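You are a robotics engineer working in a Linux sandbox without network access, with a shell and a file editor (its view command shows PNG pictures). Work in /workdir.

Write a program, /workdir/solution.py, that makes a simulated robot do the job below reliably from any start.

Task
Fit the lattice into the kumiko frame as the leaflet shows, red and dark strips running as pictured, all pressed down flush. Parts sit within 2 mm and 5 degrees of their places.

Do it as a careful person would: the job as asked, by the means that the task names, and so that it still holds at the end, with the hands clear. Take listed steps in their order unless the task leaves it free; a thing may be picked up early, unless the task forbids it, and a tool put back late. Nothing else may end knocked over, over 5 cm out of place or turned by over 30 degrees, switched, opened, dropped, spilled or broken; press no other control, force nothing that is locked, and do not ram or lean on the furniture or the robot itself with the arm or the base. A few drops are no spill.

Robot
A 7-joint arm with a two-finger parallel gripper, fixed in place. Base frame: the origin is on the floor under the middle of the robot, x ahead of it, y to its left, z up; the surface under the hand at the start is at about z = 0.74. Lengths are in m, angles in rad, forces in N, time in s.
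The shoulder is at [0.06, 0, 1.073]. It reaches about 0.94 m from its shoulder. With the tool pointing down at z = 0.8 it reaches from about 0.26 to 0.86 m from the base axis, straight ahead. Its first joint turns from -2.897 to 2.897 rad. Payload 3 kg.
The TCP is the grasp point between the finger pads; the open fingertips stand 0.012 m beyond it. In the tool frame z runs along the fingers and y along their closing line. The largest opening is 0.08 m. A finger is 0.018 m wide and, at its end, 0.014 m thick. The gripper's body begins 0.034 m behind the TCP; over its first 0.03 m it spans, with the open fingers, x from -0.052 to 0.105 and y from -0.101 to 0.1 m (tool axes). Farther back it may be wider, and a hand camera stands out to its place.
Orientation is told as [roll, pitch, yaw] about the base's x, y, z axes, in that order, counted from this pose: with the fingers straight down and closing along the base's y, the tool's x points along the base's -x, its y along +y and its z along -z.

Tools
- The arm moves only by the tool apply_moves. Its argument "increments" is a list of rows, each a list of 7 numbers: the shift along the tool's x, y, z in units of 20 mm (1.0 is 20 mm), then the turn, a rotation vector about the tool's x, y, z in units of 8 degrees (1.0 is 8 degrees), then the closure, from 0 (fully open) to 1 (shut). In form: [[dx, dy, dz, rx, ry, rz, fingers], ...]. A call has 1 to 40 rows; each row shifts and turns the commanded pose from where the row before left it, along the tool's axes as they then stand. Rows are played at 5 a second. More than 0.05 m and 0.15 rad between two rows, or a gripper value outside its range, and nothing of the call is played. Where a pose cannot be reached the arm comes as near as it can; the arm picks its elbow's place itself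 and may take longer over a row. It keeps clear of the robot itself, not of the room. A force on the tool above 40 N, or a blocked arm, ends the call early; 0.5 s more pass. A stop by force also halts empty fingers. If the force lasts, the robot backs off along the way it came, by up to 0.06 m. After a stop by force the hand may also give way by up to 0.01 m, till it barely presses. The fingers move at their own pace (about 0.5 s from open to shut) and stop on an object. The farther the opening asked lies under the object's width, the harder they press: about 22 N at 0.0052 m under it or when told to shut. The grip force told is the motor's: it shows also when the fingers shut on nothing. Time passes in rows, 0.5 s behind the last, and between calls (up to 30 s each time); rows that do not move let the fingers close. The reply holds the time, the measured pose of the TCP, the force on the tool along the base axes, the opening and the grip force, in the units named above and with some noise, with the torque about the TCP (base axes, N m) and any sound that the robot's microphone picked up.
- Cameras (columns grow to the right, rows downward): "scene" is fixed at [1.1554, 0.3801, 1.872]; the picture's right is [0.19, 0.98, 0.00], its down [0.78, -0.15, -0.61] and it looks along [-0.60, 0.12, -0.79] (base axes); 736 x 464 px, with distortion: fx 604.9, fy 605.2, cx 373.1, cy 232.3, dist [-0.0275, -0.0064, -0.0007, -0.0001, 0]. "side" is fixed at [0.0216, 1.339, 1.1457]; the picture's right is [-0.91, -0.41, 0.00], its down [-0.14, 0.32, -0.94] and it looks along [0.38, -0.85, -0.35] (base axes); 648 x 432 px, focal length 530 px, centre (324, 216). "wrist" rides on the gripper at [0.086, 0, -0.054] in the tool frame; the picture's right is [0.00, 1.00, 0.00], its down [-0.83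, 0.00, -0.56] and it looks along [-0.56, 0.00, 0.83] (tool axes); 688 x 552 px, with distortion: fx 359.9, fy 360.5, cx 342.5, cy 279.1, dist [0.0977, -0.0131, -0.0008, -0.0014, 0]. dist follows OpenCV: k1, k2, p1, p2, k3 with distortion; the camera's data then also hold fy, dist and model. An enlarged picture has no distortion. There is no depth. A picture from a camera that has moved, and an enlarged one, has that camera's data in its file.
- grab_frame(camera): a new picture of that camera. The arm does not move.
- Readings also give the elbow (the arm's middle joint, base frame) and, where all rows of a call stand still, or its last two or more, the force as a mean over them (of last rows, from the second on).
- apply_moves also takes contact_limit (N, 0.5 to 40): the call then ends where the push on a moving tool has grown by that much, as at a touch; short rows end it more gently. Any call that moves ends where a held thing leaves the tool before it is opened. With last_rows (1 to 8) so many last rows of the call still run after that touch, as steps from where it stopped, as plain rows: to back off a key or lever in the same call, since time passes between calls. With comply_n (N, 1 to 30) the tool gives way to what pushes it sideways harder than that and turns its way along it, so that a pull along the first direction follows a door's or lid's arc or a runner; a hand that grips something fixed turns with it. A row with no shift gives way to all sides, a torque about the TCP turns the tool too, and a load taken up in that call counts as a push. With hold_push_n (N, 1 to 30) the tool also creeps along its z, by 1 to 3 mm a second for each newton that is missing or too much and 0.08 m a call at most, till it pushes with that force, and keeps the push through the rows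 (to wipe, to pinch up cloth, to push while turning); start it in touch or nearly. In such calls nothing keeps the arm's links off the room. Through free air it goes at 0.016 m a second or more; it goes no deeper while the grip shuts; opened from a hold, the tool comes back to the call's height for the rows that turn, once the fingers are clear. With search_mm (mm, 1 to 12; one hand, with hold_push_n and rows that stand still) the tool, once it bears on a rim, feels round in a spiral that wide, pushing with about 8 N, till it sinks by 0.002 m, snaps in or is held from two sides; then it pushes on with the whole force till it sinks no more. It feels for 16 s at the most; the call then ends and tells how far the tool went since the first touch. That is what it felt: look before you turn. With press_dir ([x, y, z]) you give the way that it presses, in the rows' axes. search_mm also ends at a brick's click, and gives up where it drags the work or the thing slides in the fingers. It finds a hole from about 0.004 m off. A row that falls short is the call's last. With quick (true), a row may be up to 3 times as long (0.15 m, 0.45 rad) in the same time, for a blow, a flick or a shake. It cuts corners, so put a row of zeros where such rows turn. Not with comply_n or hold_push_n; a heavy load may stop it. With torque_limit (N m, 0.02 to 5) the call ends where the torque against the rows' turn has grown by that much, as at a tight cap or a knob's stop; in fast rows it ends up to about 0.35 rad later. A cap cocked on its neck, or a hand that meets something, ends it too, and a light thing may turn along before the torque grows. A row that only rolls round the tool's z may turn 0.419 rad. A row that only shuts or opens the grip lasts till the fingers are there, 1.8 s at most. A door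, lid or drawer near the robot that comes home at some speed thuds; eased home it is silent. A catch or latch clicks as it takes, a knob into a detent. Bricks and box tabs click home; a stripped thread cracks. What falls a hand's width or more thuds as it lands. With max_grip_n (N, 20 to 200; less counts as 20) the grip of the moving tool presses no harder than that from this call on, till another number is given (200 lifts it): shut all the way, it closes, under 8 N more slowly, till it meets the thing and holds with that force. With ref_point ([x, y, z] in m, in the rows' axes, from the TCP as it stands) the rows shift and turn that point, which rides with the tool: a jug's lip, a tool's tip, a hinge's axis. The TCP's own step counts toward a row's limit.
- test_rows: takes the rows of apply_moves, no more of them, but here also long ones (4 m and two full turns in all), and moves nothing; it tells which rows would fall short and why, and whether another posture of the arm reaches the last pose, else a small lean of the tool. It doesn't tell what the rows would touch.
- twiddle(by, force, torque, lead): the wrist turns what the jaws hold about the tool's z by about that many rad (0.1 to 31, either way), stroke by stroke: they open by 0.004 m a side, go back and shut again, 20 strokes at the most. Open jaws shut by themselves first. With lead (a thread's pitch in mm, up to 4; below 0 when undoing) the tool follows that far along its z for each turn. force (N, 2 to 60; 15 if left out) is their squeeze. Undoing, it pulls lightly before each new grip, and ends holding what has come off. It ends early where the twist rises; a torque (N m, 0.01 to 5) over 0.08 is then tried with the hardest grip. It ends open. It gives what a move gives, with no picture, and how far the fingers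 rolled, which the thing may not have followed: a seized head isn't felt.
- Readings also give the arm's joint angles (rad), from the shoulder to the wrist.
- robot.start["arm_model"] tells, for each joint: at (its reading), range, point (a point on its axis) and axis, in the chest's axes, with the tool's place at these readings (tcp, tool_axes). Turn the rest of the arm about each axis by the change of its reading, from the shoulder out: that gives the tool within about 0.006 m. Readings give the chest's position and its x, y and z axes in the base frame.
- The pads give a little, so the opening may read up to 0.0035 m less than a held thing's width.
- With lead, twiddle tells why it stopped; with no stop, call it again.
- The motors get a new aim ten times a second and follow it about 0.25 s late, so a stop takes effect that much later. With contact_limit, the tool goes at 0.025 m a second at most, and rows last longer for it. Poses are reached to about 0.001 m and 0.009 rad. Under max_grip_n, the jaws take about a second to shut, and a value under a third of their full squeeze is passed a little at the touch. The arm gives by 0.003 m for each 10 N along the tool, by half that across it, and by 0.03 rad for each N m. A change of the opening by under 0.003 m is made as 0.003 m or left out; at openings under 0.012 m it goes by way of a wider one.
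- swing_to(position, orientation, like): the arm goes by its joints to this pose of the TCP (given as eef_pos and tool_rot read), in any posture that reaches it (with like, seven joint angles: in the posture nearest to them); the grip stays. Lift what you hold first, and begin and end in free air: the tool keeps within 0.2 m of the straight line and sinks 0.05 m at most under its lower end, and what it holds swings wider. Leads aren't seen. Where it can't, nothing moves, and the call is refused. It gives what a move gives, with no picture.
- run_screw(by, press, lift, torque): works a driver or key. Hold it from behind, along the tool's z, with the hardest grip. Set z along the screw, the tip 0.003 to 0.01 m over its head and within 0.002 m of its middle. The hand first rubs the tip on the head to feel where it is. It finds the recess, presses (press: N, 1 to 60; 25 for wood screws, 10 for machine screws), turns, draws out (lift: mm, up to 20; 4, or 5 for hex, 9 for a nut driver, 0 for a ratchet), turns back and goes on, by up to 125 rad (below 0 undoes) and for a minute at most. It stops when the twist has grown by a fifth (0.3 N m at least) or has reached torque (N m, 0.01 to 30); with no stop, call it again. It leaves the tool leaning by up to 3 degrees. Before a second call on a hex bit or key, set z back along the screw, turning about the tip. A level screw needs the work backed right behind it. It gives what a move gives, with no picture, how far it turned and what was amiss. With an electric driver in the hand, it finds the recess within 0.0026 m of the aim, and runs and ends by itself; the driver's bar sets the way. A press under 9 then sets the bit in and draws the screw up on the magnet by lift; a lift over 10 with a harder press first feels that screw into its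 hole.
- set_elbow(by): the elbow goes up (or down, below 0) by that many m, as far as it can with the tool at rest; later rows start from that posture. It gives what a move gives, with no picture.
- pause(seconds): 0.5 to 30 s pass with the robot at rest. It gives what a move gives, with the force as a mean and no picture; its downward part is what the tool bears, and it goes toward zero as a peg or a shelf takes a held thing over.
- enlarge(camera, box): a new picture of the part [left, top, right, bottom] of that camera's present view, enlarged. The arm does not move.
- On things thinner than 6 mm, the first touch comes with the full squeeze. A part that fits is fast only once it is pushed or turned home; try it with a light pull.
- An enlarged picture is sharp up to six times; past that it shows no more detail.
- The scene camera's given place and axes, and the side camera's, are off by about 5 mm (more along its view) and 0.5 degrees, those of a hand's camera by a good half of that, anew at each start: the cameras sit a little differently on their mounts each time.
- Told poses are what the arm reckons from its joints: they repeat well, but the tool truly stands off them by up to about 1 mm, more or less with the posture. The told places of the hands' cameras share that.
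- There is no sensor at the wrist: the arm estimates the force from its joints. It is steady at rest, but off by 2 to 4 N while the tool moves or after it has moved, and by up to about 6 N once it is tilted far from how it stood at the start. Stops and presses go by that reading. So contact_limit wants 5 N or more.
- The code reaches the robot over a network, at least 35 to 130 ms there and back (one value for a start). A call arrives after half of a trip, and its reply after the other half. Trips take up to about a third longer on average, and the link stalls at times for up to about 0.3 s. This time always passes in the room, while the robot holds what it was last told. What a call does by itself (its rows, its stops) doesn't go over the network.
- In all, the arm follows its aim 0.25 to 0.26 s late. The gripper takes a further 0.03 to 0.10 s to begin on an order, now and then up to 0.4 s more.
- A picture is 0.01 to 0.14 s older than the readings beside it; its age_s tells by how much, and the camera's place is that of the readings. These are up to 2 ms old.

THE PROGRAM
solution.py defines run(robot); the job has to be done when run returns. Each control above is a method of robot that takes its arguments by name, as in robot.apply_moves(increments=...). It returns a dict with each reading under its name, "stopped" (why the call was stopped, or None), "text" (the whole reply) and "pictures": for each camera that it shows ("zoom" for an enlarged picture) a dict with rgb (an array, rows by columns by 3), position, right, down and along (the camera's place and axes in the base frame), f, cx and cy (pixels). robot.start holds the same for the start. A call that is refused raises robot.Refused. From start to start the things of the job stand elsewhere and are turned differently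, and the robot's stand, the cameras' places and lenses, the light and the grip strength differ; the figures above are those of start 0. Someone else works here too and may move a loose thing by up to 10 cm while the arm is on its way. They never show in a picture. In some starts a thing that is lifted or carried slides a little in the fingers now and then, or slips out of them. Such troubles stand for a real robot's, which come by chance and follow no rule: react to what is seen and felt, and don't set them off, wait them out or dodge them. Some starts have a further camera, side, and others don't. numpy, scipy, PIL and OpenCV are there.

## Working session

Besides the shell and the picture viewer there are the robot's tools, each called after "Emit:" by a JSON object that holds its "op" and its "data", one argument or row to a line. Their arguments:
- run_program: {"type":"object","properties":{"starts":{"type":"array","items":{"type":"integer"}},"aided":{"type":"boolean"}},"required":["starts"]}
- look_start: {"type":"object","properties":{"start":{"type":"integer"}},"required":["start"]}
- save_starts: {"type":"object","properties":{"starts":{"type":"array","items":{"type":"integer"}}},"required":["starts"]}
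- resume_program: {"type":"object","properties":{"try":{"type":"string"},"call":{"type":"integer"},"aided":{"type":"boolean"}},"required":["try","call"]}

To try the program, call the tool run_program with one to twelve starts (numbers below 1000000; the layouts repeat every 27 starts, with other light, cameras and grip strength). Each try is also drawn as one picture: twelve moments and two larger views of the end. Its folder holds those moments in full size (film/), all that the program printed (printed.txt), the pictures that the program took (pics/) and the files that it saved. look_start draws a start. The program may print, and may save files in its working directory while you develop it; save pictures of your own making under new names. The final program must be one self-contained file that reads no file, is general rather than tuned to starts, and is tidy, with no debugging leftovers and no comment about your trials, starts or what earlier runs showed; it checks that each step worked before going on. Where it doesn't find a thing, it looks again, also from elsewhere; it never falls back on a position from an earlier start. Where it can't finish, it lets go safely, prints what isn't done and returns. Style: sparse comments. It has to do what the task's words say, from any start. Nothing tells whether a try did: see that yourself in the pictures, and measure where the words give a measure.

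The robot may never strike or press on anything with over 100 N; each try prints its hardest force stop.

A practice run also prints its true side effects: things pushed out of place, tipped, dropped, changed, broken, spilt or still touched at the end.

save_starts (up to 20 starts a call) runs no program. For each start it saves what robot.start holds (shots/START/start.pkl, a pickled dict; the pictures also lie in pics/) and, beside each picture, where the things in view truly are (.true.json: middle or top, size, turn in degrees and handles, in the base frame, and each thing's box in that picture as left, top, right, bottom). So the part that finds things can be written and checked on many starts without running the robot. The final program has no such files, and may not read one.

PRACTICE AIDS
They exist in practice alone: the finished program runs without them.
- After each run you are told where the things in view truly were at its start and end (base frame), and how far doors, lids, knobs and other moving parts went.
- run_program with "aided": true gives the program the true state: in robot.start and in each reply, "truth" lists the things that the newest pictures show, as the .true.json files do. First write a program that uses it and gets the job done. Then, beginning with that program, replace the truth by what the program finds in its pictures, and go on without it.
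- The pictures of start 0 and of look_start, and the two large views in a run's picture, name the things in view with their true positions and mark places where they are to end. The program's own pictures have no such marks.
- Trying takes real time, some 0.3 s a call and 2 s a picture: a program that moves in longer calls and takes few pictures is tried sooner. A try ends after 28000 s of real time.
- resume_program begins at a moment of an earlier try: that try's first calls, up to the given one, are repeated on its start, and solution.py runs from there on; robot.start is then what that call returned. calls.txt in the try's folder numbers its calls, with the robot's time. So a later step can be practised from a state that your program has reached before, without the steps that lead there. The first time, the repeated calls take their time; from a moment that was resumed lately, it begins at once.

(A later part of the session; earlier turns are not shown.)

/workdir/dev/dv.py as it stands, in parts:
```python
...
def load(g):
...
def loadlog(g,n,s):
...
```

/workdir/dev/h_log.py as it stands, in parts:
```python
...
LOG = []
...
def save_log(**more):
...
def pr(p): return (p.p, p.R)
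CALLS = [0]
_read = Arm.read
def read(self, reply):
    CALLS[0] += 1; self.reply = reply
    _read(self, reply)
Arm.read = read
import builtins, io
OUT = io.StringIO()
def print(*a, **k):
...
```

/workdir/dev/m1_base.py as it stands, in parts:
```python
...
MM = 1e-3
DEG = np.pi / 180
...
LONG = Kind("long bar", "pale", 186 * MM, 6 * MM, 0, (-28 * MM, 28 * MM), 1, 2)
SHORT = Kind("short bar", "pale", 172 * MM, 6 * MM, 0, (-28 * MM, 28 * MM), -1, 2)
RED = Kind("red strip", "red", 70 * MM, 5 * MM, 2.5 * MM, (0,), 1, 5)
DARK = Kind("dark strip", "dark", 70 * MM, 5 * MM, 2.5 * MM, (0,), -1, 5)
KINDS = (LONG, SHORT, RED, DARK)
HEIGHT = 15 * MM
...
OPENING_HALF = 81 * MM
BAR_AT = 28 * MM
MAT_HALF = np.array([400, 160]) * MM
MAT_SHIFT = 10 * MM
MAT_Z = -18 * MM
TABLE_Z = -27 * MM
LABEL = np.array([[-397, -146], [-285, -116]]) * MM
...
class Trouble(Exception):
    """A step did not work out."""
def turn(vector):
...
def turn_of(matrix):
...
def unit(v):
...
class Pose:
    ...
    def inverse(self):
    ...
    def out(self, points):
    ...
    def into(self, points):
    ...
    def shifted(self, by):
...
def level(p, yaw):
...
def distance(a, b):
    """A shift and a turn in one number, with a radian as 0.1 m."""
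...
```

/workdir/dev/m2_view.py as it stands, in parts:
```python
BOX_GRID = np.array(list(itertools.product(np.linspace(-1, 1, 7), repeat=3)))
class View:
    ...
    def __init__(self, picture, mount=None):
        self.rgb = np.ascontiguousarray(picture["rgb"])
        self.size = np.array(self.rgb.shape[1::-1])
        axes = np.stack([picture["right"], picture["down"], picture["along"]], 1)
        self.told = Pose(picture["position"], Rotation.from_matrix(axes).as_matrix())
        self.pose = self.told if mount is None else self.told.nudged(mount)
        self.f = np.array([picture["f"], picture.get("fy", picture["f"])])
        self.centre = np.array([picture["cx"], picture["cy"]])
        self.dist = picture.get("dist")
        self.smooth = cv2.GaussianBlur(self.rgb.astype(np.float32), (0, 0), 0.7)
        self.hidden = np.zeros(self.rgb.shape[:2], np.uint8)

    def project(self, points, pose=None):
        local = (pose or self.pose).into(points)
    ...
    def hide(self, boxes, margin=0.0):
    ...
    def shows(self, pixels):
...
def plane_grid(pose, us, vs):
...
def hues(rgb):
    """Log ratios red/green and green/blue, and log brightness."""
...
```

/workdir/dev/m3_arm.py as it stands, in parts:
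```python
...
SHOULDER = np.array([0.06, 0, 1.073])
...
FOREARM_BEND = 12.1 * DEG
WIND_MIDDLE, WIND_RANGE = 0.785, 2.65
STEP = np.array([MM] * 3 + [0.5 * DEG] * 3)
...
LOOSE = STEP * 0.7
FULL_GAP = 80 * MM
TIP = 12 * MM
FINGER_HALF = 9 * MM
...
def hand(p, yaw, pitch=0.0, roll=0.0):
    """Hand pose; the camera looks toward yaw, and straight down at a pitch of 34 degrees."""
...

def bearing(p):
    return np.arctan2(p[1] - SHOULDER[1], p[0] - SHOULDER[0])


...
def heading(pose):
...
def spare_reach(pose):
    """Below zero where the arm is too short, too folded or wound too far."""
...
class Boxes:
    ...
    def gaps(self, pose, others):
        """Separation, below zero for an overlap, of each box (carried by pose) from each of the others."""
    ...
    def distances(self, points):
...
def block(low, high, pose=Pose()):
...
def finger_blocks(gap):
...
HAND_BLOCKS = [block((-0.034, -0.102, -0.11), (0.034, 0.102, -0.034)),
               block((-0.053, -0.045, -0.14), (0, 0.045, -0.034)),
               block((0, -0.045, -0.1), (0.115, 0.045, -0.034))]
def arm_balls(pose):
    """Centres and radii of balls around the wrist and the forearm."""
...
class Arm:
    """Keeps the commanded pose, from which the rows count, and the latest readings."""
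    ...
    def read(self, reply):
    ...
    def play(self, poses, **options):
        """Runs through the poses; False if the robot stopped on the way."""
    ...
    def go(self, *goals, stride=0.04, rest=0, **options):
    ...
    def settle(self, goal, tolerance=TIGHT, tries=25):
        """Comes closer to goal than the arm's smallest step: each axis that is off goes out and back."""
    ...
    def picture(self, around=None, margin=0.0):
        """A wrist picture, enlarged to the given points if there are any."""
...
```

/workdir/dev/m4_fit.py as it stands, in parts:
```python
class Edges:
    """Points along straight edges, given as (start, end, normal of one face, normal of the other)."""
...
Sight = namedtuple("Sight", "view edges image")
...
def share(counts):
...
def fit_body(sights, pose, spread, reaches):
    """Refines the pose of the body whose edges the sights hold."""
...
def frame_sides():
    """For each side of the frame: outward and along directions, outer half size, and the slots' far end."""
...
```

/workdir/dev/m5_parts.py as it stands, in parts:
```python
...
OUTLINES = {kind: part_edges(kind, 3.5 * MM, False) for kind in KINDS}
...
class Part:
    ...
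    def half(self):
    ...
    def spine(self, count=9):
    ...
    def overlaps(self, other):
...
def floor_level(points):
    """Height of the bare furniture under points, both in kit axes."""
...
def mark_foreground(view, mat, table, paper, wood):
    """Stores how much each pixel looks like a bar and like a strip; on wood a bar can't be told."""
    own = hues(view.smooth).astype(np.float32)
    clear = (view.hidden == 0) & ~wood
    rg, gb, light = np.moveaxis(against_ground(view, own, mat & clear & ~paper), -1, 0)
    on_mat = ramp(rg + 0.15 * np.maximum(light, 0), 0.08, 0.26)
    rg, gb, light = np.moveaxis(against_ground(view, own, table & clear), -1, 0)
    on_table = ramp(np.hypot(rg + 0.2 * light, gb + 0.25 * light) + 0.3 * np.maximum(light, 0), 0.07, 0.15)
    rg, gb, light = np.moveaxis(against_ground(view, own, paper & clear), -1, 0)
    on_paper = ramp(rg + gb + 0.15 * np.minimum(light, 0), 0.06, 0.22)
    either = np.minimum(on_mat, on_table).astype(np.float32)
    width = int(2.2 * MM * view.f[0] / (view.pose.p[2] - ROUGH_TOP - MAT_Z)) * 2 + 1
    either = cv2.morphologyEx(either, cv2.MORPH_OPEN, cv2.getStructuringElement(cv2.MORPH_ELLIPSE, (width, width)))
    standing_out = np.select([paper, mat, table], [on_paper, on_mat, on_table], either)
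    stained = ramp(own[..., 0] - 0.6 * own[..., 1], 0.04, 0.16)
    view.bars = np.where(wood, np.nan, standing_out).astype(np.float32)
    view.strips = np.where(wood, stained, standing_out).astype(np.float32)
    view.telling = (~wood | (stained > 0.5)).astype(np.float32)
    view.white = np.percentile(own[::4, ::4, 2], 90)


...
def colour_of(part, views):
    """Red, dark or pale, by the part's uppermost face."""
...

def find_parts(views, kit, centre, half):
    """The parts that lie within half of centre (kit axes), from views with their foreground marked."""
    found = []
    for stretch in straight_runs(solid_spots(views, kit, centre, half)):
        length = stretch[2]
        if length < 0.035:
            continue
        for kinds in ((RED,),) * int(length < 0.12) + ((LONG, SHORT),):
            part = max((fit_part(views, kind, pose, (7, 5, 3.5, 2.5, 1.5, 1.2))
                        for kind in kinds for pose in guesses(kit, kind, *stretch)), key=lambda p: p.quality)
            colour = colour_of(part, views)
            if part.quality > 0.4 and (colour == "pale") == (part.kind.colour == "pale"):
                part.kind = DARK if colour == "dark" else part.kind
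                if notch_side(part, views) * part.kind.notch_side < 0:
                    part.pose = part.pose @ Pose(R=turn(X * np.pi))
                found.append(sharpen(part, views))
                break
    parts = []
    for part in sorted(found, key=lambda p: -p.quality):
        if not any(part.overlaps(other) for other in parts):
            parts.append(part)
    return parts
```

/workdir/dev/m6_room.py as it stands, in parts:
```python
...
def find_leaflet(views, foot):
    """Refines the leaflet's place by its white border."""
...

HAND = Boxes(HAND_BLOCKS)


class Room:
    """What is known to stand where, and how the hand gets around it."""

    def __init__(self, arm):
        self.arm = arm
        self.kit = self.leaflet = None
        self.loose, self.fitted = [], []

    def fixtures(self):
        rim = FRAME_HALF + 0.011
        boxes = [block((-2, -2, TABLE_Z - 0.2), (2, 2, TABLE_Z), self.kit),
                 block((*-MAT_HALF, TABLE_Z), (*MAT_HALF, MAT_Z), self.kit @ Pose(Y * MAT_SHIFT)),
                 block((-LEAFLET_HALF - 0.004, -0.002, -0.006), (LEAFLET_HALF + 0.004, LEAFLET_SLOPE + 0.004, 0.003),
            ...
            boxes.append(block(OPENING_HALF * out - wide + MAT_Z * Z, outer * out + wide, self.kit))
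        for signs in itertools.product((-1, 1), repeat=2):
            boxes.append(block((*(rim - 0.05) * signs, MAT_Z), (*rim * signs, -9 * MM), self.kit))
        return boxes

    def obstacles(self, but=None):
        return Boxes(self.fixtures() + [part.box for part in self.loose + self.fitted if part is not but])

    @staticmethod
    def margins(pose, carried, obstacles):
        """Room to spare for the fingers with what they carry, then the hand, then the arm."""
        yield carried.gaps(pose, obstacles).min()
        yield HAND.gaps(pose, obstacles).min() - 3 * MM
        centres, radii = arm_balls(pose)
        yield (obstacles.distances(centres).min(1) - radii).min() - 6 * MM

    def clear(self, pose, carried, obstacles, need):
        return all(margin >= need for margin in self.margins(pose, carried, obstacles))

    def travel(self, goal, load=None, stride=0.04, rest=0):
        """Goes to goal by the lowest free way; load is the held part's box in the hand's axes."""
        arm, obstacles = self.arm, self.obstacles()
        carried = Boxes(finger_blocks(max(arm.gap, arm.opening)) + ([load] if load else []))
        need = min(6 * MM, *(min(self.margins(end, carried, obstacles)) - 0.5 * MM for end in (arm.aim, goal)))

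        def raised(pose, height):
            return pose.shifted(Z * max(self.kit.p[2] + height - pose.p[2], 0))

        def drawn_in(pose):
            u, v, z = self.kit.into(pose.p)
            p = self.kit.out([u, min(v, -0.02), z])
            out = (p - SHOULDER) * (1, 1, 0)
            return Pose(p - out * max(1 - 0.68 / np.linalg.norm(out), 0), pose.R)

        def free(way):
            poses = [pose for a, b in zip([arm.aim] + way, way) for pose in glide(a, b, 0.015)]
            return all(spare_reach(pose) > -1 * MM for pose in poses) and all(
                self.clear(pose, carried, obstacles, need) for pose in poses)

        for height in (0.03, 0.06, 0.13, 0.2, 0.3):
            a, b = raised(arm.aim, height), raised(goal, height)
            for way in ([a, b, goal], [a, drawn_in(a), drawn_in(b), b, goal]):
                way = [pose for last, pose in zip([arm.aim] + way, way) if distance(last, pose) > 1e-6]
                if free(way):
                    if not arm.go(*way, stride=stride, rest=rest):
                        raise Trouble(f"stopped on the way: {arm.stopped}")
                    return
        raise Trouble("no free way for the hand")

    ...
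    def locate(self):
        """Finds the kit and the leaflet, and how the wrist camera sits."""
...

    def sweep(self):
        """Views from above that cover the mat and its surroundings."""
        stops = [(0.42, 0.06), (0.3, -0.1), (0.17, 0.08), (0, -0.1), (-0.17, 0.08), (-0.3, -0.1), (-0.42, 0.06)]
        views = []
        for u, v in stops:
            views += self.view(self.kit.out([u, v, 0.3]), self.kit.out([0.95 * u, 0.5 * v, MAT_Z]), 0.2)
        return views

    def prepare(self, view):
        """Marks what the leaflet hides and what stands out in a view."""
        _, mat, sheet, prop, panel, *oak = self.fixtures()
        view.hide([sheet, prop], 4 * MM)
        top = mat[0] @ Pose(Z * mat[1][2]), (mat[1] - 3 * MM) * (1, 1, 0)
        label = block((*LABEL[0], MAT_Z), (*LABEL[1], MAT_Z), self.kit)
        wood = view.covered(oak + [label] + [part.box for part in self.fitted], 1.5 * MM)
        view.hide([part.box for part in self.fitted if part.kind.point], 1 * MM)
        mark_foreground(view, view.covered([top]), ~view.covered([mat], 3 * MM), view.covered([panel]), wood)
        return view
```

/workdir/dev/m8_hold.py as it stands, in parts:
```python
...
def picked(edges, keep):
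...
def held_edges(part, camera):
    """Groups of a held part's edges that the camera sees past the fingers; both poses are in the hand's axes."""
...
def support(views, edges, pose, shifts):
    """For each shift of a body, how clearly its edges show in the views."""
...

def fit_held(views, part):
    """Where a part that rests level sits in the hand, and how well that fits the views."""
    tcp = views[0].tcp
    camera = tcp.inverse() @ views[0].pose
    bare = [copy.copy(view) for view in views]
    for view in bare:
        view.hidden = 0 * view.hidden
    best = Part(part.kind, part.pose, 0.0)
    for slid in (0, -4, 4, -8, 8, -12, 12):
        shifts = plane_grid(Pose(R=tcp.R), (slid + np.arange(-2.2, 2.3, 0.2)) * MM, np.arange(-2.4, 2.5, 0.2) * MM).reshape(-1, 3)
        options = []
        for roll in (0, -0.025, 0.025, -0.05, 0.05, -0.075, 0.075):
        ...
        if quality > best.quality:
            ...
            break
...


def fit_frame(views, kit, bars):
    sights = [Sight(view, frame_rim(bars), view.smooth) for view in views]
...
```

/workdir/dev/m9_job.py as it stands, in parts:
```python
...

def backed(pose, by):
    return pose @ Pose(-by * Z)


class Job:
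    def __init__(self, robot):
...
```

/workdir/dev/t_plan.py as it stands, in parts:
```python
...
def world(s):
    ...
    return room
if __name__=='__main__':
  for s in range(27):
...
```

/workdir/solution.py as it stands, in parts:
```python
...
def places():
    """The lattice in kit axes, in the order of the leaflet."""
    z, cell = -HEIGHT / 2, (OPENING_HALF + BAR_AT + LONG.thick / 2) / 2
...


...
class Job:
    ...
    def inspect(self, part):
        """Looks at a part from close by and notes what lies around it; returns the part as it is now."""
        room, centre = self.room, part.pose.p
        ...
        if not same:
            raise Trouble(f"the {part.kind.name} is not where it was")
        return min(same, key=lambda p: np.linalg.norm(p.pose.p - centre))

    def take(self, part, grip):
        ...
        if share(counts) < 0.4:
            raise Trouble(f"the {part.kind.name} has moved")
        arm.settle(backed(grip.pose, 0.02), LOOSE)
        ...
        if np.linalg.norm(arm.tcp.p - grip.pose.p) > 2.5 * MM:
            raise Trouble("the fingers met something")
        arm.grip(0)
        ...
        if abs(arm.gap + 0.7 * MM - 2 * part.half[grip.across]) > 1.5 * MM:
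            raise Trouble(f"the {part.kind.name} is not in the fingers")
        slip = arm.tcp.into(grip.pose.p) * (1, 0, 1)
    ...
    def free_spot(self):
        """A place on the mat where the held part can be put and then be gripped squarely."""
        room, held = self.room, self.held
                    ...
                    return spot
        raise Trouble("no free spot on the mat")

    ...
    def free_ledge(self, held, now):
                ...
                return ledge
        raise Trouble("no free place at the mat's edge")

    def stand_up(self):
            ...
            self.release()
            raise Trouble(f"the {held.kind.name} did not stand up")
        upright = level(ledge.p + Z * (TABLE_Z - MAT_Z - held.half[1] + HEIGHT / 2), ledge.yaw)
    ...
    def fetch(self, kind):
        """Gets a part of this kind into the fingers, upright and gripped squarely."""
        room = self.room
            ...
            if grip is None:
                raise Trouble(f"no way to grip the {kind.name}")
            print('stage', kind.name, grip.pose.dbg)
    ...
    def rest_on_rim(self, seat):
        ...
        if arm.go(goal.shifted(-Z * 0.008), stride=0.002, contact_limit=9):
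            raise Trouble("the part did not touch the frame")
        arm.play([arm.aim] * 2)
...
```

```bash
cd /workdir/dev; cat > m7_grasp.py <<'E'
Pinch = namedtuple("Pinch", "pose gap held across")
PAD = np.array([(x, 0, z) for x in np.linspace(-8.5, 8.5, 18) for z in np.linspace(-5.5, 11.5, 18)]) * MM
ENDS, FACES, EDGES = range(3)
SHUT = Boxes(finger_blocks(0))


def stands(part):
    """True where the part's thickness lies about level, so that it can be taken by its faces."""
    return abs(part.pose.R[2, 1]) < 0.55


def pad_contact(part, held, across):
    """Square millimetres of each pad that bear on a part held in this pose."""
    if across != ENDS:
        return np.all(abs(held.into(PAD)) <= part.half, 1).sum()
    band = part.half * (2, 0.4, 1)
    return 2 * min(np.all(abs(held.into(PAD + side * part.half[0] * Y)) <= band, 1).sum() for side in (-1, 1))


def pinch(part, obstacles, depth, across, side, offset=0.0, pitch=0.0, roll=0.0, twist=0.0):
    """A grip along one of the part's axes, or None; with roll or twist the closing fingers turn the part."""
    closing = side * part.pose.R[:, across]
    down = unit(closing[2] * closing - Z)
    along = np.cross(closing, down)
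    swing = turn(Z * twist) @ turn(along * roll)
    R = swing @ np.stack([along, closing, down], 1) @ turn(Y * pitch)
    grip = part.pose.p + offset * along
    toe = np.array([np.clip(-R[2, 0] * 0.08, -FINGER_HALF, FINGER_HALF), 0, TIP])
    top = HEIGHT / 2 if stands(part) else part.half[1]
    pose = Pose(grip + down * (depth - top) - R @ toe + 0.45 * toe[0] * along, R)
    if spare_reach(pose) < 1.5 * MM:
        return None
    width = (2 * part.half[across] + 2 * FINGER_HALF * np.sin(abs(twist))) / np.cos(twist) + HEIGHT * np.sin(abs(roll))
    turns = twist and across != ENDS
    after = part.pose if across == ENDS else Pose(grip - swing @ (offset * along), swing @ part.pose.R)
    for spare, rise in itertools.product((10 * MM, 5 * MM), np.array([0, 0.8, 1.6, 2.6, 4, 5.5]) * MM):
        raised, gap = pose.shifted(Z * rise), min(width + spare, FULL_GAP)
        held = raised.inverse() @ after
        if pad_contact(part, held, across) < 14:
            continue
        fingers = Boxes(finger_blocks(gap))
        if all(clear(step, fingers, obstacles, 0.6 * MM) for step in (raised.shifted(Z * 0.7 * MM), backed(raised, 0.02))):
            swept = [Pose(grip, turn(Z * twist * t)) @ part.pose.shifted(-grip) for t in (0.33, 0.67, 1)]
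            return None if turns and not slides_free(part, swept, obstacles) else Pinch(raised, gap, held, across)
    return None


def slides_free(part, poses, obstacles):
    body = Boxes([(Pose(), part.half)])
    return all(body.gaps(pose.shifted(Z * 2.5 * MM), obstacles).min() > 0.5 * MM for pose in poses)


def square_pinches(part, obstacles):
    """Grips from straight above that suit for fitting; a bar's end comes to lie under the camera."""
    if part.tilt > 5 * DEG:
        return []
    offset = 0 if part.kind.point else part.half[0] - 0.075
    depth = 7.5 * MM if part.kind is DARK else 8.5 * MM
    options = [pinch(part, obstacles, depth, FACES, side, offset) for side in (1, -1)]
    return [p for p in options if p and p.held.p[2] < TIP - depth + HEIGHT / 2 + 1 * MM]


def flat_pinches(part, obstacles):
    """Grips from straight above across the middle of a part that lies flat."""
    if abs(part.pose.R[2, 1]) < np.cos(5 * DEG):
        return []
    options = [pinch(part, obstacles, part.kind.thick, EDGES, side) for side in (1, -1)]
    return [p for p in options if p and p.held.p[2] < TIP - part.half[1] + 1.2 * MM]


def any_pinches(part, obstacles, plain=False):
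    """All sorts of grips, the plainest first."""
    pitches = np.array([0, -15, 15] if plain else [0, -8, 8, -15, 15, -20, 22, -24, 30, 38, 46]) * DEG
    rolls = np.array([0, -9, 9, -18, 18][:3 if plain else 5] if stands(part) else [0]) * DEG
    twists = np.array([0] if plain else [0, -20, 20, -40, 40]) * DEG
    offsets = np.linspace(-1, 1, 5 if part.kind.point or plain else 9) * (part.half[0] - 0.012)
    options = list(itertools.product([FACES if stands(part) else EDGES], (1, -1), offsets, pitches, rolls, twists))
    if part.kind.point:
        offsets = np.array([0] if stands(part) else [0, -3, 3, -6, 6]) * MM
        options += itertools.product([ENDS], (1, -1), offsets, pitches, [0], twists / 4)

    def awkward(option):
        across, _, offset, pitch, roll, twist = option
        weight = 4 if across == ENDS else 1
        return 0.6 * (across == ENDS) + abs(pitch) + 2 * abs(roll) + weight * (8 * abs(offset) + 2 * abs(twist))

    for option in sorted(options, key=awkward):
        found = pinch(part, obstacles, 10.5 * MM if stands(part) else part.kind.thick, *option)
        if found:
            found.pose.dbg = option
            yield found


def pushers(part, obstacles, contact, shift):
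    """Starts for the shut fingers behind a point on the part, from where they can move by shift."""
    body, way = Boxes([part.box]), unit(shift)
    bottom = part.pose.p[2] + part.pose.R[2, 0] * part.pose.into(contact)[0] - (HEIGHT / 2 if stands(part) else part.half[1])
    leans = [(0, 0), (-12, 0), (12, 0), (0, 12), (0, -12), (-20, 0), (22, 0), (0, 20), (0, -20), (32, 0)]
    for (pitch, roll), quarter, rise in itertools.product(leans, range(4), (1.5 * MM, 4 * MM)):
        R = hand((0, 0, 0), part.pose.yaw + quarter * 90 * DEG, pitch * DEG, roll * DEG).R
        corners = np.array([(x, y, TIP) for x in (-FINGER_HALF, FINGER_HALF) for y in (-0.014, 0.014)]) @ R.T
        start = Pose(np.r_[contact[:2] - corners.mean(0)[:2], bottom + rise - corners[:, 2].min()], R)
        while SHUT.gaps(start, body).min() < 3 * MM:
            start = start.shifted(-way * MM)
        path = [start.shifted(Z * 0.025)] + [start.shifted(t * shift) for t in (0, 0.33, 0.67, 1)]
        if all(spare_reach(step) > 1.5 * MM and clear(step, SHUT, obstacles, 1 * MM) for step in path):
            yield start


def shoves(room, part):
    """Pushes that bring a part to where it can be gripped: (start of the hand, shift, the part's new pose)."""
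    obstacles, axes = room.obstacles(but=part), turn(Z * part.pose.yaw)
    floor = floor_level(room.kit.into(part.spine())).max() + room.kit.p[2]
    flat = Pose([*part.pose.p[:2], floor + (HEIGHT / 2 if stands(part) else part.half[1])], axes @ turn(X * lying(part.pose)))
    pushes = [(axis, sign, lever) for axis, lever in ((0, 0), (1, 0), (1, -0.75), (1, 0.75)) for sign in (-1, 1)]
    for far, (axis, sign, lever) in itertools.product((0.025, 0.04, 0.06, 0.09), pushes):
        way, arm = sign * axes[:, axis], lever * part.half[0]
        steps = far * np.linspace(0.25, 1, 4)
        poses = [flat.shifted(way * step) for step in steps]
        if lever:
            radius = np.copysign(np.hypot(arm, part.half[0]), arm)
            pivot = flat.p + (arm - radius) * axes[:, 0]
            poses = [Pose(pivot, turn(Z * np.arctan(sign * step / radius))) @ flat.shifted(-pivot) for step in steps]
            if far > 0.55 * abs(radius):
                continue
        contact = flat.p + arm * axes[:, 0] - (axis == 0) * part.half[0] * way
        if slides_free(part, poses, obstacles) and any(any_pinches(Part(part.kind, poses[-1]), obstacles, plain=True)):
            for start in itertools.islice(pushers(part, obstacles, contact, way * (far + 3 * MM)), 1):
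                yield start, way * (far + 3 * MM), poses[-1]


def lying(pose):
    """The roll, in quarter turns, with which a part would come to rest."""
    return round(np.arctan2(pose.R[2, 1], pose.R[2, 2]) / (90 * DEG)) * 90 * DEG
E
python3 - <<'E'
s=open('m6_room.py').read()
a=s.index("    @staticmethod\n    def margins");b=s.index("    def travel")
s=s[:a]+s[b:]
s=s.replace('''HAND = Boxes(HAND_BLOCKS)

''','''HAND = Boxes(HAND_BLOCKS)


def margins(pose, carried, obstacles):
    """Room to spare for the fingers with what they carry, then the hand, then the arm."""
    yield carried.gaps(pose, obstacles).min()
    yield HAND.gaps(pose, obstacles).min() - 3 * MM
    centres, radii = arm_balls(pose)
    yield (obstacles.distances(centres).min(1) - radii).min() - 6 * MM


def clear(pose, carried, obstacles, need):
    return all(margin >= need for margin in margins(pose, carried, obstacles))

''').replace("self.margins(","margins(").replace("self.clear(","clear(")
open('m6_room.py','w').write(s)
s=open('m3_arm.py').read()
s=s.replace("0.785, 2.65","0.785, 2.74").replace('''def bearing(p):''','''def backed(pose, by):
    return pose @ Pose(-by * Z)


def bearing(p):''')
open('m3_arm.py','w').write(s)
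s=open('t_plan.py').read()
a=s.index("if __name__")
s=s[:a]+'''def desc(g): return '%s o%d p%d r%d t%d'%('EFD'[g.across],g.pose.dbg[2]*1e3,*np.round(np.array(g.pose.dbg[3:])/DEG))
if __name__=='__main__':
  for s in map(int,sys.argv[1:]) if sys.argv[1:] else range(27):
    room=world(s);t0=time.time();out=[]
    for kind in KINDS:
      todo=[p for p in room.loose if p.kind is kind]
      for p in sorted(todo,key=lambda p:not square_pinches(p,room.obstacles(but=p))):
        ob=room.obstacles(but=p)
        if not square_pinches(p,ob):
            g=next(any_pinches(p,ob),None);u,v,_=room.kit.into(p.pose.p)
            if g is None or g.pose.dbg[5] or abs(g.pose.dbg[3])>.35 or abs(g.pose.dbg[4])>.3:
                sh=next(shoves(room,p),None)
                out.append(f"{kind.name[:4]} t{p.tilt/DEG:.0f} u{u:.2f} v{v:.2f} r{np.linalg.norm((p.pose.p-SHOULDER)[:2]):.2f}: "+(desc(g) if g else 'NONE')+(' shove %s'%np.round(sh[1]@room.kit.R*1e3)[:2] if sh else ''))
        room.loose.remove(p)
    if out: print(s,'%.0fs'%(time.time()-t0),' | '.join(out))
'''
open('t_plan.py','w').write(s)
E
time python3 t_plan.py
```

```text
0 3s shor t0 u0.21 v-0.11 r0.84: F o0 p0 r18 t0 shove [28.  2.] | dark t0 u0.38 v0.02 r0.83: F o0 p-24 r0 t0 | dark t0 u0.15 v0.15 r0.58: F o0 p0 r-18 t0 shove [-27.  -8.]
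1 2s dark t0 u0.30 v-0.14 r0.86: F o-11 p22 r18 t20
2 2s red  t0 u-0.29 v-0.15 r0.86: F o-11 p22 r0 t0
3 2s red  t0 u-0.20 v0.15 r0.55: F o-23 p22 r0 t0 shove [-27.  -7.]
4 16s long t0 u-0.13 v0.16 r0.77: NONE shove [-43.   2.] | dark t90 u0.24 v0.18 r0.84: D o-11 p38 r0 t20
5 1s long t0 u-0.30 v0.17 r0.85: F o0 p8 r-18 t0 shove [  0. -28.]
6 7s long t0 u0.04 v0.16 r0.82: F o81 p15 r18 t20 shove [ -2. -28.] | dark t0 u0.30 v0.15 r0.86: F o-11 p8 r18 t0
9 2s dark t0 u0.29 v-0.14 r0.86: F o23 p-15 r18 t0
10 1s dark t90 u0.30 v0.18 r0.87: NONE
12 2s red  t0 u-0.28 v-0.14 r0.84: F o0 p0 r-18 t0
13 2s red  t90 u-0.26 v-0.17 r0.83: E o6 p22 r0 t0 | dark t0 u0.35 v-0.09 r0.84: F o0 p0 r-18 t0
14 1s shor t0 u0.31 v0.16 r0.88: F o-74 p15 r-18 t0 shove [-19. -20.]
16 5s shor t0 u0.34 v0.12 r0.87: F o-37 p22 r9 t0 | red  t90 u-0.24 v0.18 r0.86: D o-23 p38 r0 t0 | dark t0 u0.23 v0.16 r0.87: F o0 p15 r18 t0
20 2s red  t90 u-0.27 v0.18 r0.81: E o3 p-8 r0 t5
23 2s red  t90 u-0.29 v-0.16 r0.84: E o3 p30 r0 t0 | dark t0 u0.34 v-0.11 r0.85: F o23 p-8 r18 t0
24 2s shor t0 u0.32 v0.17 r0.89: F o-37 p22 r18 t0
25 1s red  t90 u-0.27 v0.20 r0.82: D o23 p-8 r0 t40
26 1s dark t0 u0.30 v-0.14 r0.86: E o0 p30 r0 t0
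real	2m33.867s
user	2m33.316s
sys	0m0.600s
```

```bash
cd /workdir/dev; python3 - <<'E'
s=open('m6_room.py').read()
a=s.index("    def sweep(self)");b=s.index("    def prepare(self")
s=s[:a]+'''    def sweep(self, side):
        """Views from above that cover the mat and its surroundings; side (1 or -1) picks one of two rounds."""
        stops = [(0.42, 0.06), (0.3, -0.1), (0.17, 0.08), (0, -0.1), (-0.17, 0.08), (-0.3, -0.1), (-0.42, 0.06)]
        if self.kit.into(self.arm.aim.p)[0] < 0:
            stops.reverse()
        views = []
        for u, v in stops:
            views += self.view(self.kit.out([u, side * v, 0.3]), self.kit.out([0.95 * u, 0.5 * side * v, MAT_Z]), 0.2)
        return views

    def circle(self, part):
        """Three close views of the whole part."""
        along, views = turn(Z * part.pose.yaw), []
        ends = part.pose.out(np.array([-X, X]) * (part.half[0] + 0.012))
        for x, y in ((-0.02, -0.06), (0.05, 0), (-0.02, 0.06)):
            for height in (0.13, 0.17, 0.22) if part.kind.point else (0.19, 0.25, 0.3):
                view = self.view(part.pose.p + along @ (x, y, height), ends)
                views += view
                if view:
                    break
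        return views

    def search(self, views, centre, half):
        """The loose parts in the views."""
        found = find_parts([self.prepare(view) for view in views], self.kit, centre, half)
        return [part for part in found if not any(distance(Pose(part.pose.p), Pose(done.pose.p)) < 3 * MM
                                                  and abs(part.pose.R[:, 0] @ done.pose.R[:, 0]) > 0.99 for done in self.fitted)]

'''+s[b:]
s=s.replace("np.linalg.norm","np.linalg.norm").replace("distance(Pose(part.pose.p), Pose(done.pose.p))","np.linalg.norm(part.pose.p - done.pose.p)")
open('m6_room.py','w').write(s)
s=open('m5_parts.py').read()
s=s.replace("key=lambda p: p.quality)\n            colour","key=plausibility)\n            colour")
s=s.replace('''def find_parts(''','''def plausibility(part):
    """A part is more likely to lie on a face than to be propped up between two."""
    return part.quality - 0.3 * abs(part.pose.R[2, 1] * part.pose.R[2, 2])


def find_parts(''')
open('m5_parts.py','w').write(s)
s=open('m8_hold.py').read()
s=s.replace('''def fit_held(views, part):
    """Where a part that rests level sits in the hand, and how well that fits the views."""
    tcp = views[0].tcp
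    camera = tcp.inverse() @ views[0].pose
    bare = [copy.copy(view) for view in views]
    for view in bare:
        view.hidden = 0 * view.hidden
''','''def unmasked(view):
    view = copy.copy(view)
    view.hidden = 0 * view.hidden
    return view


def fit_held(views, part):
    """Where a part that rests level sits in the hand, and how well that fits the views."""
    tcp = views[0].tcp
    camera = tcp.inverse() @ views[0].pose
    bare = [unmasked(view) for view in views]
''')
s=s.replace('''def fit_frame(''','''def pivoted(view, part):
    """By how much a held part has swung about the pads, as it does when one of its ends is caught."""
    tcp, pads = view.tcp, Pose(Z * 0.008)
    sides, _, tops = held_edges(part, tcp.inverse() @ view.pose)
    sides = picked(sides, sides.at[:, 2] > HEIGHT / 2 - 0.3 * MM)
    shifts = plane_grid(Pose(R=tcp.R), np.arange(-1, 1.1, 0.2) * MM, np.arange(-0.6, 0.7, 0.2) * MM).reshape(-1, 3)
    bare, scores = [unmasked(view)], {}
    for pitch in np.arange(-16, 17) * DEG:
        pose = tcp @ pads @ Pose(R=turn(Y * pitch)) @ pads.inverse() @ part.pose
        scores[pitch] = (support(bare, sides, pose, shifts) * support(bare, tops, pose, shifts)).max()
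    return max(scores, key=scores.get)


def shows_fitted(view, part):
    """Whether the view shows the top of such a part in this pose."""
    edges = OUTLINES[part.kind]
    sights = [Sight(view, picked(edges, edges.at[:, 2] > HEIGHT / 2 - 0.3 * MM), view.smooth)]
    pose, counts = fit_body(sights, part.pose, [0.0005, 0.0007, 0.0003, 0.005, 0.005, 0.01], np.array([1.3, 0.9, 0.7]) * MM)
    print('   shows', part.kind.name, counts, colour_of(Part(part.kind, pose), [view]), np.round(part.pose.into(pose.p) * 1e3, 1))
    return share(counts) > 0.6 and colour_of(Part(part.kind, pose), [view]) == part.kind.colour


def fit_frame(''')
open('m8_hold.py','w').write(s)
s=open('m5_parts.py').read()
s=s.replace("    view.white = np.percentile(own[::4, ::4, 2], 90)\n","")
open('m5_parts.py','w').write(s)
s=open('m2_view.py').read()
s=s.replace("        self.hidden = np.zeros(self.rgb.shape[:2], np.uint8)\n","        self.hidden = np.zeros(self.rgb.shape[:2], np.uint8)\n        self.white = np.percentile(hues(self.smooth[::4, ::4])[..., 2], 90)\n")
open('m2_view.py','w').write(s)
E
cat > m9_job.py <<'E'
def places():
    """The lattice in kit axes, in the order of the leaflet."""
    z, cell = -HEIGHT / 2, (OPENING_HALF + BAR_AT + LONG.thick / 2) / 2
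    found = [Part(LONG, level((0, at, z), 0)) for at in (-BAR_AT, BAR_AT)]
    found += [Part(SHORT, level((at, 0, z), 90 * DEG)) for at in (-BAR_AT, BAR_AT)]
    for kind, slant in ((RED, 45 * DEG), (DARK, -45 * DEG)):
        for u, v in ((0, 0), (1, 1), (-1, 1), (-1, -1), (1, -1)):
            found.append(Part(kind, level((u * cell, v * cell, z), slant * (1 if u == v else -1))))
    return found


HALF_TURN = level((0, 0, 0), np.pi)
OVERHANG = 2.5 * MM
BRINK = Edges([(-0.1 * X, 0.1 * X, Y, Z)], 3 * MM)


def winding(pose):
    return abs(heading(pose) - bearing(pose.p) - WIND_MIDDLE)


class Handler:
    """Finds loose parts and gets them into the fingers."""

    def __init__(self, room):
        self.room, self.arm = room, room.arm
        self.held = self.width = None
        self.setbacks = []

    def inspect(self, part):
        """Looks at a part from close by and notes what lies around it; returns the part as it is now."""
        room = self.room
        for _ in range(3):
            centre, views = part.pose.p, room.circle(part)
            found = [p for p in room.search(views, room.kit.into(centre), (0.13, 0.13))
                     if all(sum(view.shows(view.project(p.spine(2))) for view in views) > 1)]
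            room.loose = found + [p for p in room.loose if p is not part and not any(p.overlaps(new) for new in found)]
            same = [p for p in found if p.kind.colour == part.kind.colour and np.linalg.norm(p.pose.p - centre) < 0.05]
            if not same:
                raise Trouble(f"the {part.kind.name} is not where it was")
            part = min(same, key=lambda p: np.linalg.norm(p.pose.p - centre))
            print('  inspect', part.kind.name, np.round(room.kit.into(part.pose.p) * 1e3), 'tilt %.0f q %.2f' % (part.tilt / DEG, part.quality), len(LOG))
            if np.linalg.norm(part.pose.p - centre) < 0.015 and part.quality > 0.55:
                break
        return part

    def approach(self, part, pose):
        """Comes near to pose and makes sure that the part is still there."""
        self.room.travel(pose, rest=1)
        view = self.arm.picture()
        _, counts = fit_body([Sight(view, OUTLINES[part.kind], view.smooth)], part.pose,
                             [0.001, 0.001, 0.0005, 0.03, 0.01, 0.01], np.array([1.5, 1, 0.8]) * MM)
        if counts[0, 1] > 8 and share(counts) < 0.4:
            raise Trouble(f"the {part.kind.name} has moved")

    def take(self, part, grip):
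        arm = self.arm
        arm.opening = grip.gap
        self.approach(part, backed(grip.pose, 0.025))
        arm.settle(backed(grip.pose, 0.018), LOOSE)
        if stands(part):
            arm.go(grip.pose, stride=0.005, contact_limit=8)
        else:
            arm.go(grip.pose.shifted(-Z * MM), stride=0.003, contact_limit=12)
        if np.linalg.norm(arm.tcp.p - grip.pose.p) > 2.7 * MM:
            raise Trouble("the fingers met something")
        arm.grip(0)
        arm.grip(0)
        self.held = Part(part.kind, grip.held.shifted(arm.tcp.into(grip.pose.p) * (1, 0, 1)))
        self.room.loose.remove(part)
        self.width = arm.gap
        if abs(arm.gap + 0.7 * MM - 2 * part.half[grip.across]) > (3.5 if grip.across == ENDS else 1.5) * MM:
            self.release()
            raise Trouble(f"the {part.kind.name} is not in the fingers")
        self.lift(0.025)

    def lift(self, height):
        done = self.arm.go(self.arm.aim.shifted(Z * height), stride=0.008)
        self.check_hold()
        if not done:
            raise Trouble(f"stopped while lifting: {self.arm.stopped}")

    def check_hold(self):
        if self.arm.gap < min(self.width - 3 * MM, 2 * MM) or self.arm.gap < self.width - 0.01:
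            kind, self.held = self.held.kind, None
            raise Trouble(f"the {kind.name} slipped out")

    def release(self):
        arm = self.arm
        arm.grip(arm.gap + 6 * MM)
        self.held = None
        arm.go(backed(arm.aim, 0.025), stride=0.008)

    def free_spot(self):
        """A place on the mat where the held part can be put and then be gripped squarely."""
        room, held = self.room, self.held
        now = self.arm.tcp @ held.pose
        obstacles, fingers = room.obstacles(), Boxes(finger_blocks(self.arm.gap + 8 * MM))
        label = Boxes([block((*LABEL[0], MAT_Z), (*LABEL[1], 0), room.kit)])
        upright = stands(Part(held.kind, now))
        rise, roll = HEIGHT / 2 if upright else held.half[1], Pose(R=turn(X * lying(now)))
        grid = itertools.product(np.arange(-0.36, 0.37, 0.03), np.arange(-0.12, 0.13, 0.03), np.arange(6) * 30 * DEG, (0, np.pi))
        spots = sorted((room.kit @ level((u, v, MAT_Z + rise), a + b) for u, v, a, b in grid), key=lambda s: distance(s @ roll, now))
        for margin in (0.03, 0.015, 0.006):
            zone = Boxes([(Pose(Z * 0.005), (held.half[0] + margin / 2, 0.012 + margin, 0.003))])
            for spot in spots:
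                goal = spot @ roll @ held.pose.inverse()
                corners = room.kit.into(spot.out(BOX_GRID[::6] * (held.half + 0.012)))
                if (floor_level(corners) != MAT_Z).any() or spare_reach(goal) < 8 * MM:
                    continue
                if min(zone.gaps(spot, obstacles).min(), zone.gaps(spot, label).min() + margin) < 0:
                    continue
                grips = square_pinches(Part(held.kind, spot), obstacles) if upright else flat_pinches(Part(held.kind, spot @ roll), obstacles)
                if clear(goal.shifted(Z * 2 * MM), fingers, obstacles, 0.5 * MM) and any(
                        spare_reach(grip.pose) > 0.015 and HAND.gaps(grip.pose, obstacles).min() > 0.01 for grip in grips):
                    return spot @ roll
        raise Trouble("no free spot on the mat")

    def set_down(self):
        """Puts the held part on a free spot; one that stands upside down is then pushed over."""
        arm, room, held = self.arm, self.room, self.held
        part = Part(held.kind, self.free_spot())
        goal = part.pose @ held.pose.inverse()
        room.travel(goal.shifted(Z * 0.02), held.box)
        arm.settle(goal.shifted(Z * 0.012), LOOSE)
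        self.check_hold()
        for force in (7, 12):
            arm.go(goal.shifted(-Z * 0.005), stride=0.002, contact_limit=force)
            if arm.tcp.p[2] < goal.p[2] + 1.5 * MM:
                break
        self.release()
        if part.tilt > 135 * DEG:
            over = hand(part.pose.p + Z * (TIP + 3.5 * MM), part.pose.yaw)
            over = min((over, over @ HALF_TURN), key=winding)
            arm.opening = 0.03
            room.travel(over, stride=0.01)
            arm.go(over.shifted(over.R[:, 1] * 0.022), stride=0.003, contact_limit=10)
            arm.go(arm.aim.shifted(Z * 0.025))
            part.pose = part.pose.shifted(over.R[:, 1] * 0.012) @ Pose(R=turn(X * 90 * DEG))
        room.loose.append(part)
        return part

    def free_ledge(self):
        """A pose for the held flat part on the mat's edge, with its lower edge sticking out past its balance."""
        room, held = self.room, self.held
        now = self.arm.tcp @ held.pose
        up, ledges = np.sign(now.R[2, 1]) * Z, []
        for out, along, *_ in frame_sides():
            reach = along[:2] @ MAT_HALF - held.half[0] - 0.01
            for at in np.linspace(-reach, reach, int(reach / 0.015) + 1):
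                p = out * (abs(out[:2]) @ MAT_HALF + OVERHANG) + at * along + (0, MAT_SHIFT, MAT_Z + held.half[1])
                ledges.append(room.kit @ Pose(p, np.stack([np.cross(up, -out), up, -out], 1)))
        obstacles, fingers = room.obstacles(), Boxes(finger_blocks(HEIGHT + 10 * MM))
        others = Boxes([part.box for part in room.loose] + room.fixtures()[2:])
        for margin in (0.04, 0.012):
            body = Boxes([(Pose(), held.half + (0.008, 0.005, margin))])
            for ledge in sorted(ledges, key=lambda ledge: distance(ledge, now)):
                goal = ledge @ held.pose.inverse()
                if spare_reach(goal) > margin and body.gaps(ledge, others).min() > 0 \
                        and clear(goal.shifted(Z * 4 * MM), fingers, obstacles, 3 * MM):
                    return ledge
        raise Trouble("no free place at the mat's edge")

    def stand_up(self):
        """Lets the held flat part tip over the mat's edge between the fingers and takes it again, upright."""
        arm, held, ledge = self.arm, self.held, self.free_ledge()
        self.room.travel((ledge @ held.pose.inverse() ).shifted(Z * 0.025 - 0.02 * ledge.R[:, 2]), held.box, rest=1)
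        view = arm.picture()
        view.hide([(arm.tcp @ held.pose, held.half)], 2 * MM)
        out = -ledge.R[:, 2]
        brink = Pose(ledge.p - OVERHANG * out - Z * held.half[1], np.stack([np.cross(out, Z), out, Z], 1))
        found, counts = fit_body([Sight(view, BRINK, view.smooth)], brink, [1e-4, 0.003, 1e-4, 1e-3, 1e-3, 0.005],
                                 np.array([2, 1.5, 1]) * MM)
        if share(counts) > 0.5:
            ledge = found @ brink.inverse() @ ledge
        goal = ledge @ held.pose.inverse()
        arm.settle(goal.shifted(Z * 4 * MM), LOOSE / 2)
        self.check_hold()
        arm.go(goal.shifted(-Z * 0.3 * MM), stride=0.002, rest=1)
        e = goal.into(arm.tcp.p)
        arm.grip(HEIGHT + 3.5 * MM)
        arm.grip(0)
        arm.grip(0)
        print('  stand_up brink', np.round(brink.into(found.p) * 1e3, 2), counts, 'at', np.round(e * 1e3, 2), 'gap', arm.gap, len(LOG))
        if abs(arm.gap + 0.7 * MM - held.kind.thick) > 1.5 * MM:
            self.release()
            raise Trouble(f"the {held.kind.name} did not stand up")
        upright = level(ledge.p + Z * (TABLE_Z - MAT_Z - held.half[1] + HEIGHT / 2), ledge.yaw)
        self.held, self.width = Part(held.kind, goal.inverse() @ upright), arm.gap
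        self.lift(0.03)

    def restage(self, part, skip=0):
        """Moves a part to a free spot by whatever grip it offers; None if it offers none."""
        grips = list(itertools.islice(any_pinches(part, self.room.obstacles(but=part)), skip + 1))
        if not grips:
            return None
        print('  stage', part.kind.name, np.round(grips[-1].pose.dbg, 3))
        self.take(part, grips[-1])
        return self.set_down()

    def shove(self, part):
        arm = self.arm
        for start, shift, end in shoves(self.room, part):
            print('  shove', part.kind.name, np.round(shift @ self.room.kit.R * 1e3))
            arm.opening = 0
            self.approach(part, start.shifted(Z * 0.025))
            if not arm.go(start, stride=0.005, contact_limit=8):
                raise Trouble("the fingers met something")
            arm.go(start.shifted(shift), stride=0.004, contact_limit=10)
            back = arm.aim.shifted(-unit(shift) * 4 * MM)
            arm.go(back, back.shifted(Z * 0.025), stride=0.005)
            part.pose = end
            return part
        return None

    def make_room(self, part):
        """Takes away a neighbour that may be in the fingers' way."""
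        near = {other: Boxes([other.box]).distances(part.spine()).min() for other in self.room.loose if other is not part}
        for other in sorted(near, key=near.get):
            if near[other] < 0.05 and any(any_pinches(other, self.room.obstacles(but=other))):
                return self.restage(self.inspect(other)) and part
        return None

    def setbacks_at(self, part):
        return sum(np.linalg.norm(part.pose.p - p) < 0.02 for p in self.setbacks)

    def fetch(self, kind):
        """Gets a part of this kind into the fingers, upright and gripped squarely."""
        room, part = self.room, None
        for _ in range(10):
            if part is None or part.kind is not kind or part not in room.loose:
                part = min((p for p in room.loose if p.kind is kind), default=None, key=lambda p: (
                    self.setbacks_at(p), not square_pinches(p, room.obstacles(but=p)), p.quality < 0.55, p.tilt))
            if part is None:
                raise Trouble(f"no {kind.name} is in sight")
            setbacks = self.setbacks_at(part)
            self.setbacks.append(part.pose.p)
            part = self.inspect(part)
            if part.kind is not kind:
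                continue
            obstacles = room.obstacles(but=part)
            grips = square_pinches(part, obstacles) + flat_pinches(part, obstacles)
            if grips and setbacks < 2:
                self.take(part, min(grips, key=lambda grip: winding(grip.pose)))
                self.setbacks.pop()
                if stands(part):
                    return
                self.stand_up()
                part = self.set_down()
            else:
                ways = [lambda: self.restage(part, 2 * setbacks), lambda: self.shove(part), lambda: self.make_room(part)]
                part = next(filter(None, (way() for way in (ways[1:] + ways[:1] if setbacks > 1 else ways))), None)
                if part is None:
                    raise Trouble(f"no way to grip the {kind.name}")
                self.setbacks.pop()
        raise Trouble(f"the {kind.name} does not come to stand")


class Job:
    def __init__(self, robot):
        self.arm = Arm(robot)
        self.room = Room(self.arm)
        self.handler = Handler(self.room)
        self.todo = places()
        self.rounds = 0

    def survey(self):
        room = self.room
        views = [] if self.rounds else room.locate()
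        self.arm.opening = FULL_GAP
        views += room.sweep((-1) ** self.rounds)
        if self.rounds:
            views += self.look_at_frame() + room.view(room.kit.out([0.06, 0.02, 0.16]), room.kit.p, 0.2)
        self.rounds += 1
        room.leaflet = find_leaflet(views, room.leaflet)
        room.loose = room.search(views, np.zeros(3), (0.56, 0.32))
        print('survey', [sum(p.kind is k for p in room.loose) for k in KINDS], 'leaflet', np.round(room.kit.into(room.leaflet.p) * 1e3), len(LOG))

    def look_at_frame(self):
        kit = self.room.kit
        return self.room.view(kit.out([0, -0.02, 0.16]), kit.out(BOX_GRID[::6] * (OPENING_HALF, OPENING_HALF, 0)))

    def rest_on_rim(self, seat, force):
        """Rests the held part just beside its seat, which levels it, and measures it and the frame there."""
        arm, room, held = self.arm, self.room, self.handler.held
        aside = 4.5 * MM if held.kind.point else 8 * MM
        goal = room.kit @ seat @ Pose([0, aside, HEIGHT]) @ held.pose.inverse()
        room.travel(goal.shifted(Z * 0.012), held.box)
        arm.settle(goal.shifted(Z * 0.008), LOOSE)
        touched = not arm.go(goal.shifted(-Z * 0.01), stride=0.002, contact_limit=force)
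        arm.play([arm.aim] * 2)
        self.handler.check_hold()
        if not touched:
            raise Trouble("the part did not touch the frame")
        views = [arm.picture(), arm.picture(arm.tcp.out(held.pose.p + X * held.half[0])[None], 0.018)]
        body = arm.tcp @ held.pose
        for view in views:
            view.hide([(body, held.half + (0.006, 0.001, 0.003))], 1.5 * MM)
        kit, quality = fit_frame(views, room.kit, [room.kit.into(part.pose.p) for part in room.fitted[:4]])
        local = kit.inverse() @ body
        body = kit @ level((*local.p[:2], HEIGHT / 2), local.yaw)
        seen = fit_held(views, Part(held.kind, arm.tcp.inverse() @ body))
        print('  rest %d q %.2f %.2f' % (len(LOG) - 2, quality, seen.quality), np.round((seen.pose.p - held.pose.p) * 1e3, 1), np.round(turn_of(held.pose.R.T @ seen.pose.R) / DEG, 1), arm.gap)
        if quality < 0.5 or seen.quality < 0.25:
            return None
        self.handler.held = seen
        return kit

    def insert(self, place):
        """Lowers the held part into its place, as far as the fingers let it, and lets go."""
        arm, handler = self.arm, self.handler
        seat = min((place.pose, place.pose @ HALF_TURN), key=lambda s: winding(self.room.kit @ s @ handler.held.pose.inverse()))
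        for attempt, aside in enumerate((0, 0.3 * MM, -0.3 * MM)):
            kit = self.rest_on_rim(seat, 15 if attempt else 9)
            arm.go(arm.aim.shifted(Z * 4 * MM), stride=0.002)
            if kit is None:
                continue
            goal = kit @ seat @ Pose(Y * aside) @ handler.held.pose.inverse()
            arm.settle(goal.shifted(Z * (HEIGHT + 2 * MM)))
            handler.check_hold()
            for force in (10, 20):
                arm.go(goal.shifted(-Z * force * 0.4 * MM), stride=0.0015, contact_limit=force)
                proud = arm.tcp.p[2] - goal.p[2]
                if place.kind is DARK or not 2.5 * MM < proud < 10 * MM:
                    break
            handler.check_hold()
            swing = pivoted(arm.picture(), handler.held) if place.kind.point else 0
            print('  insert', place.kind.name, np.round(goal.into(arm.tcp.p) * 1e3, 2), 'force', force, 'swing', round(swing / DEG), CALLS, len(LOG) - 1)
            if proud < (10 if place.kind is DARK else 3) * MM and abs(swing) < 4.5 * DEG:
                return handler.release()
            handler.lift(HEIGHT + 0.012 - proud)
        raise Trouble(f"the {place.kind.name} does not go in")

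    def press(self, place):
        """Presses a part flush with the shut fingers."""
        arm, room = self.arm, self.room
        arm.opening = 0
        for x in (0,) if place.kind.point else (-0.056, 0.056):
            top = room.kit.out(place.pose.out(X * x) * (1, 1, 0))
            pose = hand(top + Z * TIP, heading(arm.aim))
            arm.go(pose.shifted(Z * 0.02), rest=2)
            for force in (15, 25, 32):
                arm.go(pose.shifted(-Z * (force * 0.3 + 3) * MM), stride=0.002, contact_limit=force)
                proud = arm.tcp.p[2] - pose.p[2]
                print('   press', force, round(proud * 1e3, 2), arm.reply.get('sounds'))
                if proud < 0.8 * MM:
                    break
            arm.go(pose.shifted(Z * 0.02))
            if abs(proud) > 1.5 * MM:
                raise Trouble(f"the {place.kind.name} does not sit flush")

    def is_filled(self, place, views):
        return any(shows_fitted(view, Part(place.kind, self.room.kit @ place.pose)) for view in views)

    def put_away(self):
        """Empties the hand and raises it."""
        arm, handler = self.arm, self.handler
        if handler.held and arm.gap > 2 * MM:
            handler.width = arm.gap
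            handler.lift(0.02)
            handler.set_down()
        handler.held = None
        arm.go(backed(arm.aim, 0.02))

    def fill(self, place):
        inserted, troubled = False, False
        for _ in range(7):
            try:
                if troubled:
                    self.put_away()
                    inserted = inserted and self.is_filled(place, self.look_at_frame())
                if not inserted:
                    if troubled:
                        self.survey()
                    self.handler.fetch(place.kind)
                    inserted = True
                    self.insert(place)
                self.press(place)
                if not self.is_filled(place, self.look_at_frame()):
                    raise Trouble(f"the {place.kind.name} is not seen in its place")
                self.room.fitted.append(Part(place.kind, self.room.kit @ place.pose))
                return
            except (Trouble, self.arm.robot.Refused) as trouble:
                print(f"Trying again: {trouble}.", CALLS, len(LOG))
                troubled = True
        raise Trouble(f"a {place.kind.name} could not be fitted")

    def build(self):
        self.survey()
        while self.todo:
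            self.fill(self.todo[0])
            self.todo.pop(0)


def run(robot):
    job = Job(robot)
    try:
        job.build()
        print("The lattice is fitted and pressed flush.")
    except (Trouble, robot.Refused) as trouble:
        print(f"Not done ({trouble}); still to fit: {', '.join(place.kind.name for place in job.todo)}.")
        job.put_away()
E
cat > h_run.py <<'E'
_run = run
_init = Job.__init__
def init(self, robot):
    global JOB
    _init(self, robot); JOB = self
Job.__init__ = init
def run(robot):
    try:
        _run(robot)
    except Exception:
        print(traceback.format_exc())
    print('END', CALLS, JOB.arm.reply.get('clock'))
    save_log(kit=pr(JOB.room.kit), leaflet=pr(JOB.room.leaflet), mount=JOB.arm.mount)
E
python3 - <<'E'
s=open('h_log.py').read()
s=s.replace('''    _read(self, reply)
''','''    _read(self, reply)
    if reply.get('stopped') and 'touch' not in str(reply['stopped']) and 'contact' not in str(reply['stopped']):
        print('   STOP', reply['stopped'], [f.name for f in traceback.extract_stack()[-6:-2]])
''')
open('h_log.py','w').write(s)
E
./build.sh h_log.py h_run.py; grep -n "^[0-9]* .* s " ../runs/017_start19/calls.txt | head -0; python3 - <<'E'
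import sys; sys.path.insert(0,'/workdir/dev')
from dv import *
load(globals())
L,V,a=loadlog(globals(),16,19);kit0=Pose(*L['kit'])
for i in (54,61,68,75,82,89,96,103,106,109,112):
    views=V[i-2:i];tcp=views[0].tcp;kind=RED if i<85 else DARK
    held=Part(kind,Pose([0,0,.011],turn(Y*np.pi)));body=tcp@held.pose
    for view in views: view.hide([(body, held.half + (0.006, 0.001, 0.003))], 1.5 * MM)
    kit,q=fit_frame(views,kit0,[p.pose.p for p in places()[:4]]);local=kit.inverse()@body;body=kit@level((*local.p[:2],HEIGHT/2),local.yaw)
    h=fit_held(views,Part(kind,tcp.inverse()@body));print(i,round(pivoted(V[i],h)/DEG),end='; ')
E
```

```text
1692 ../solution.py
54 -1; 61 -1; 68 -1; 75 0; 82 0; 89 0; 96 0; 103 2; 106 2; 109 3; 112 2; 
```

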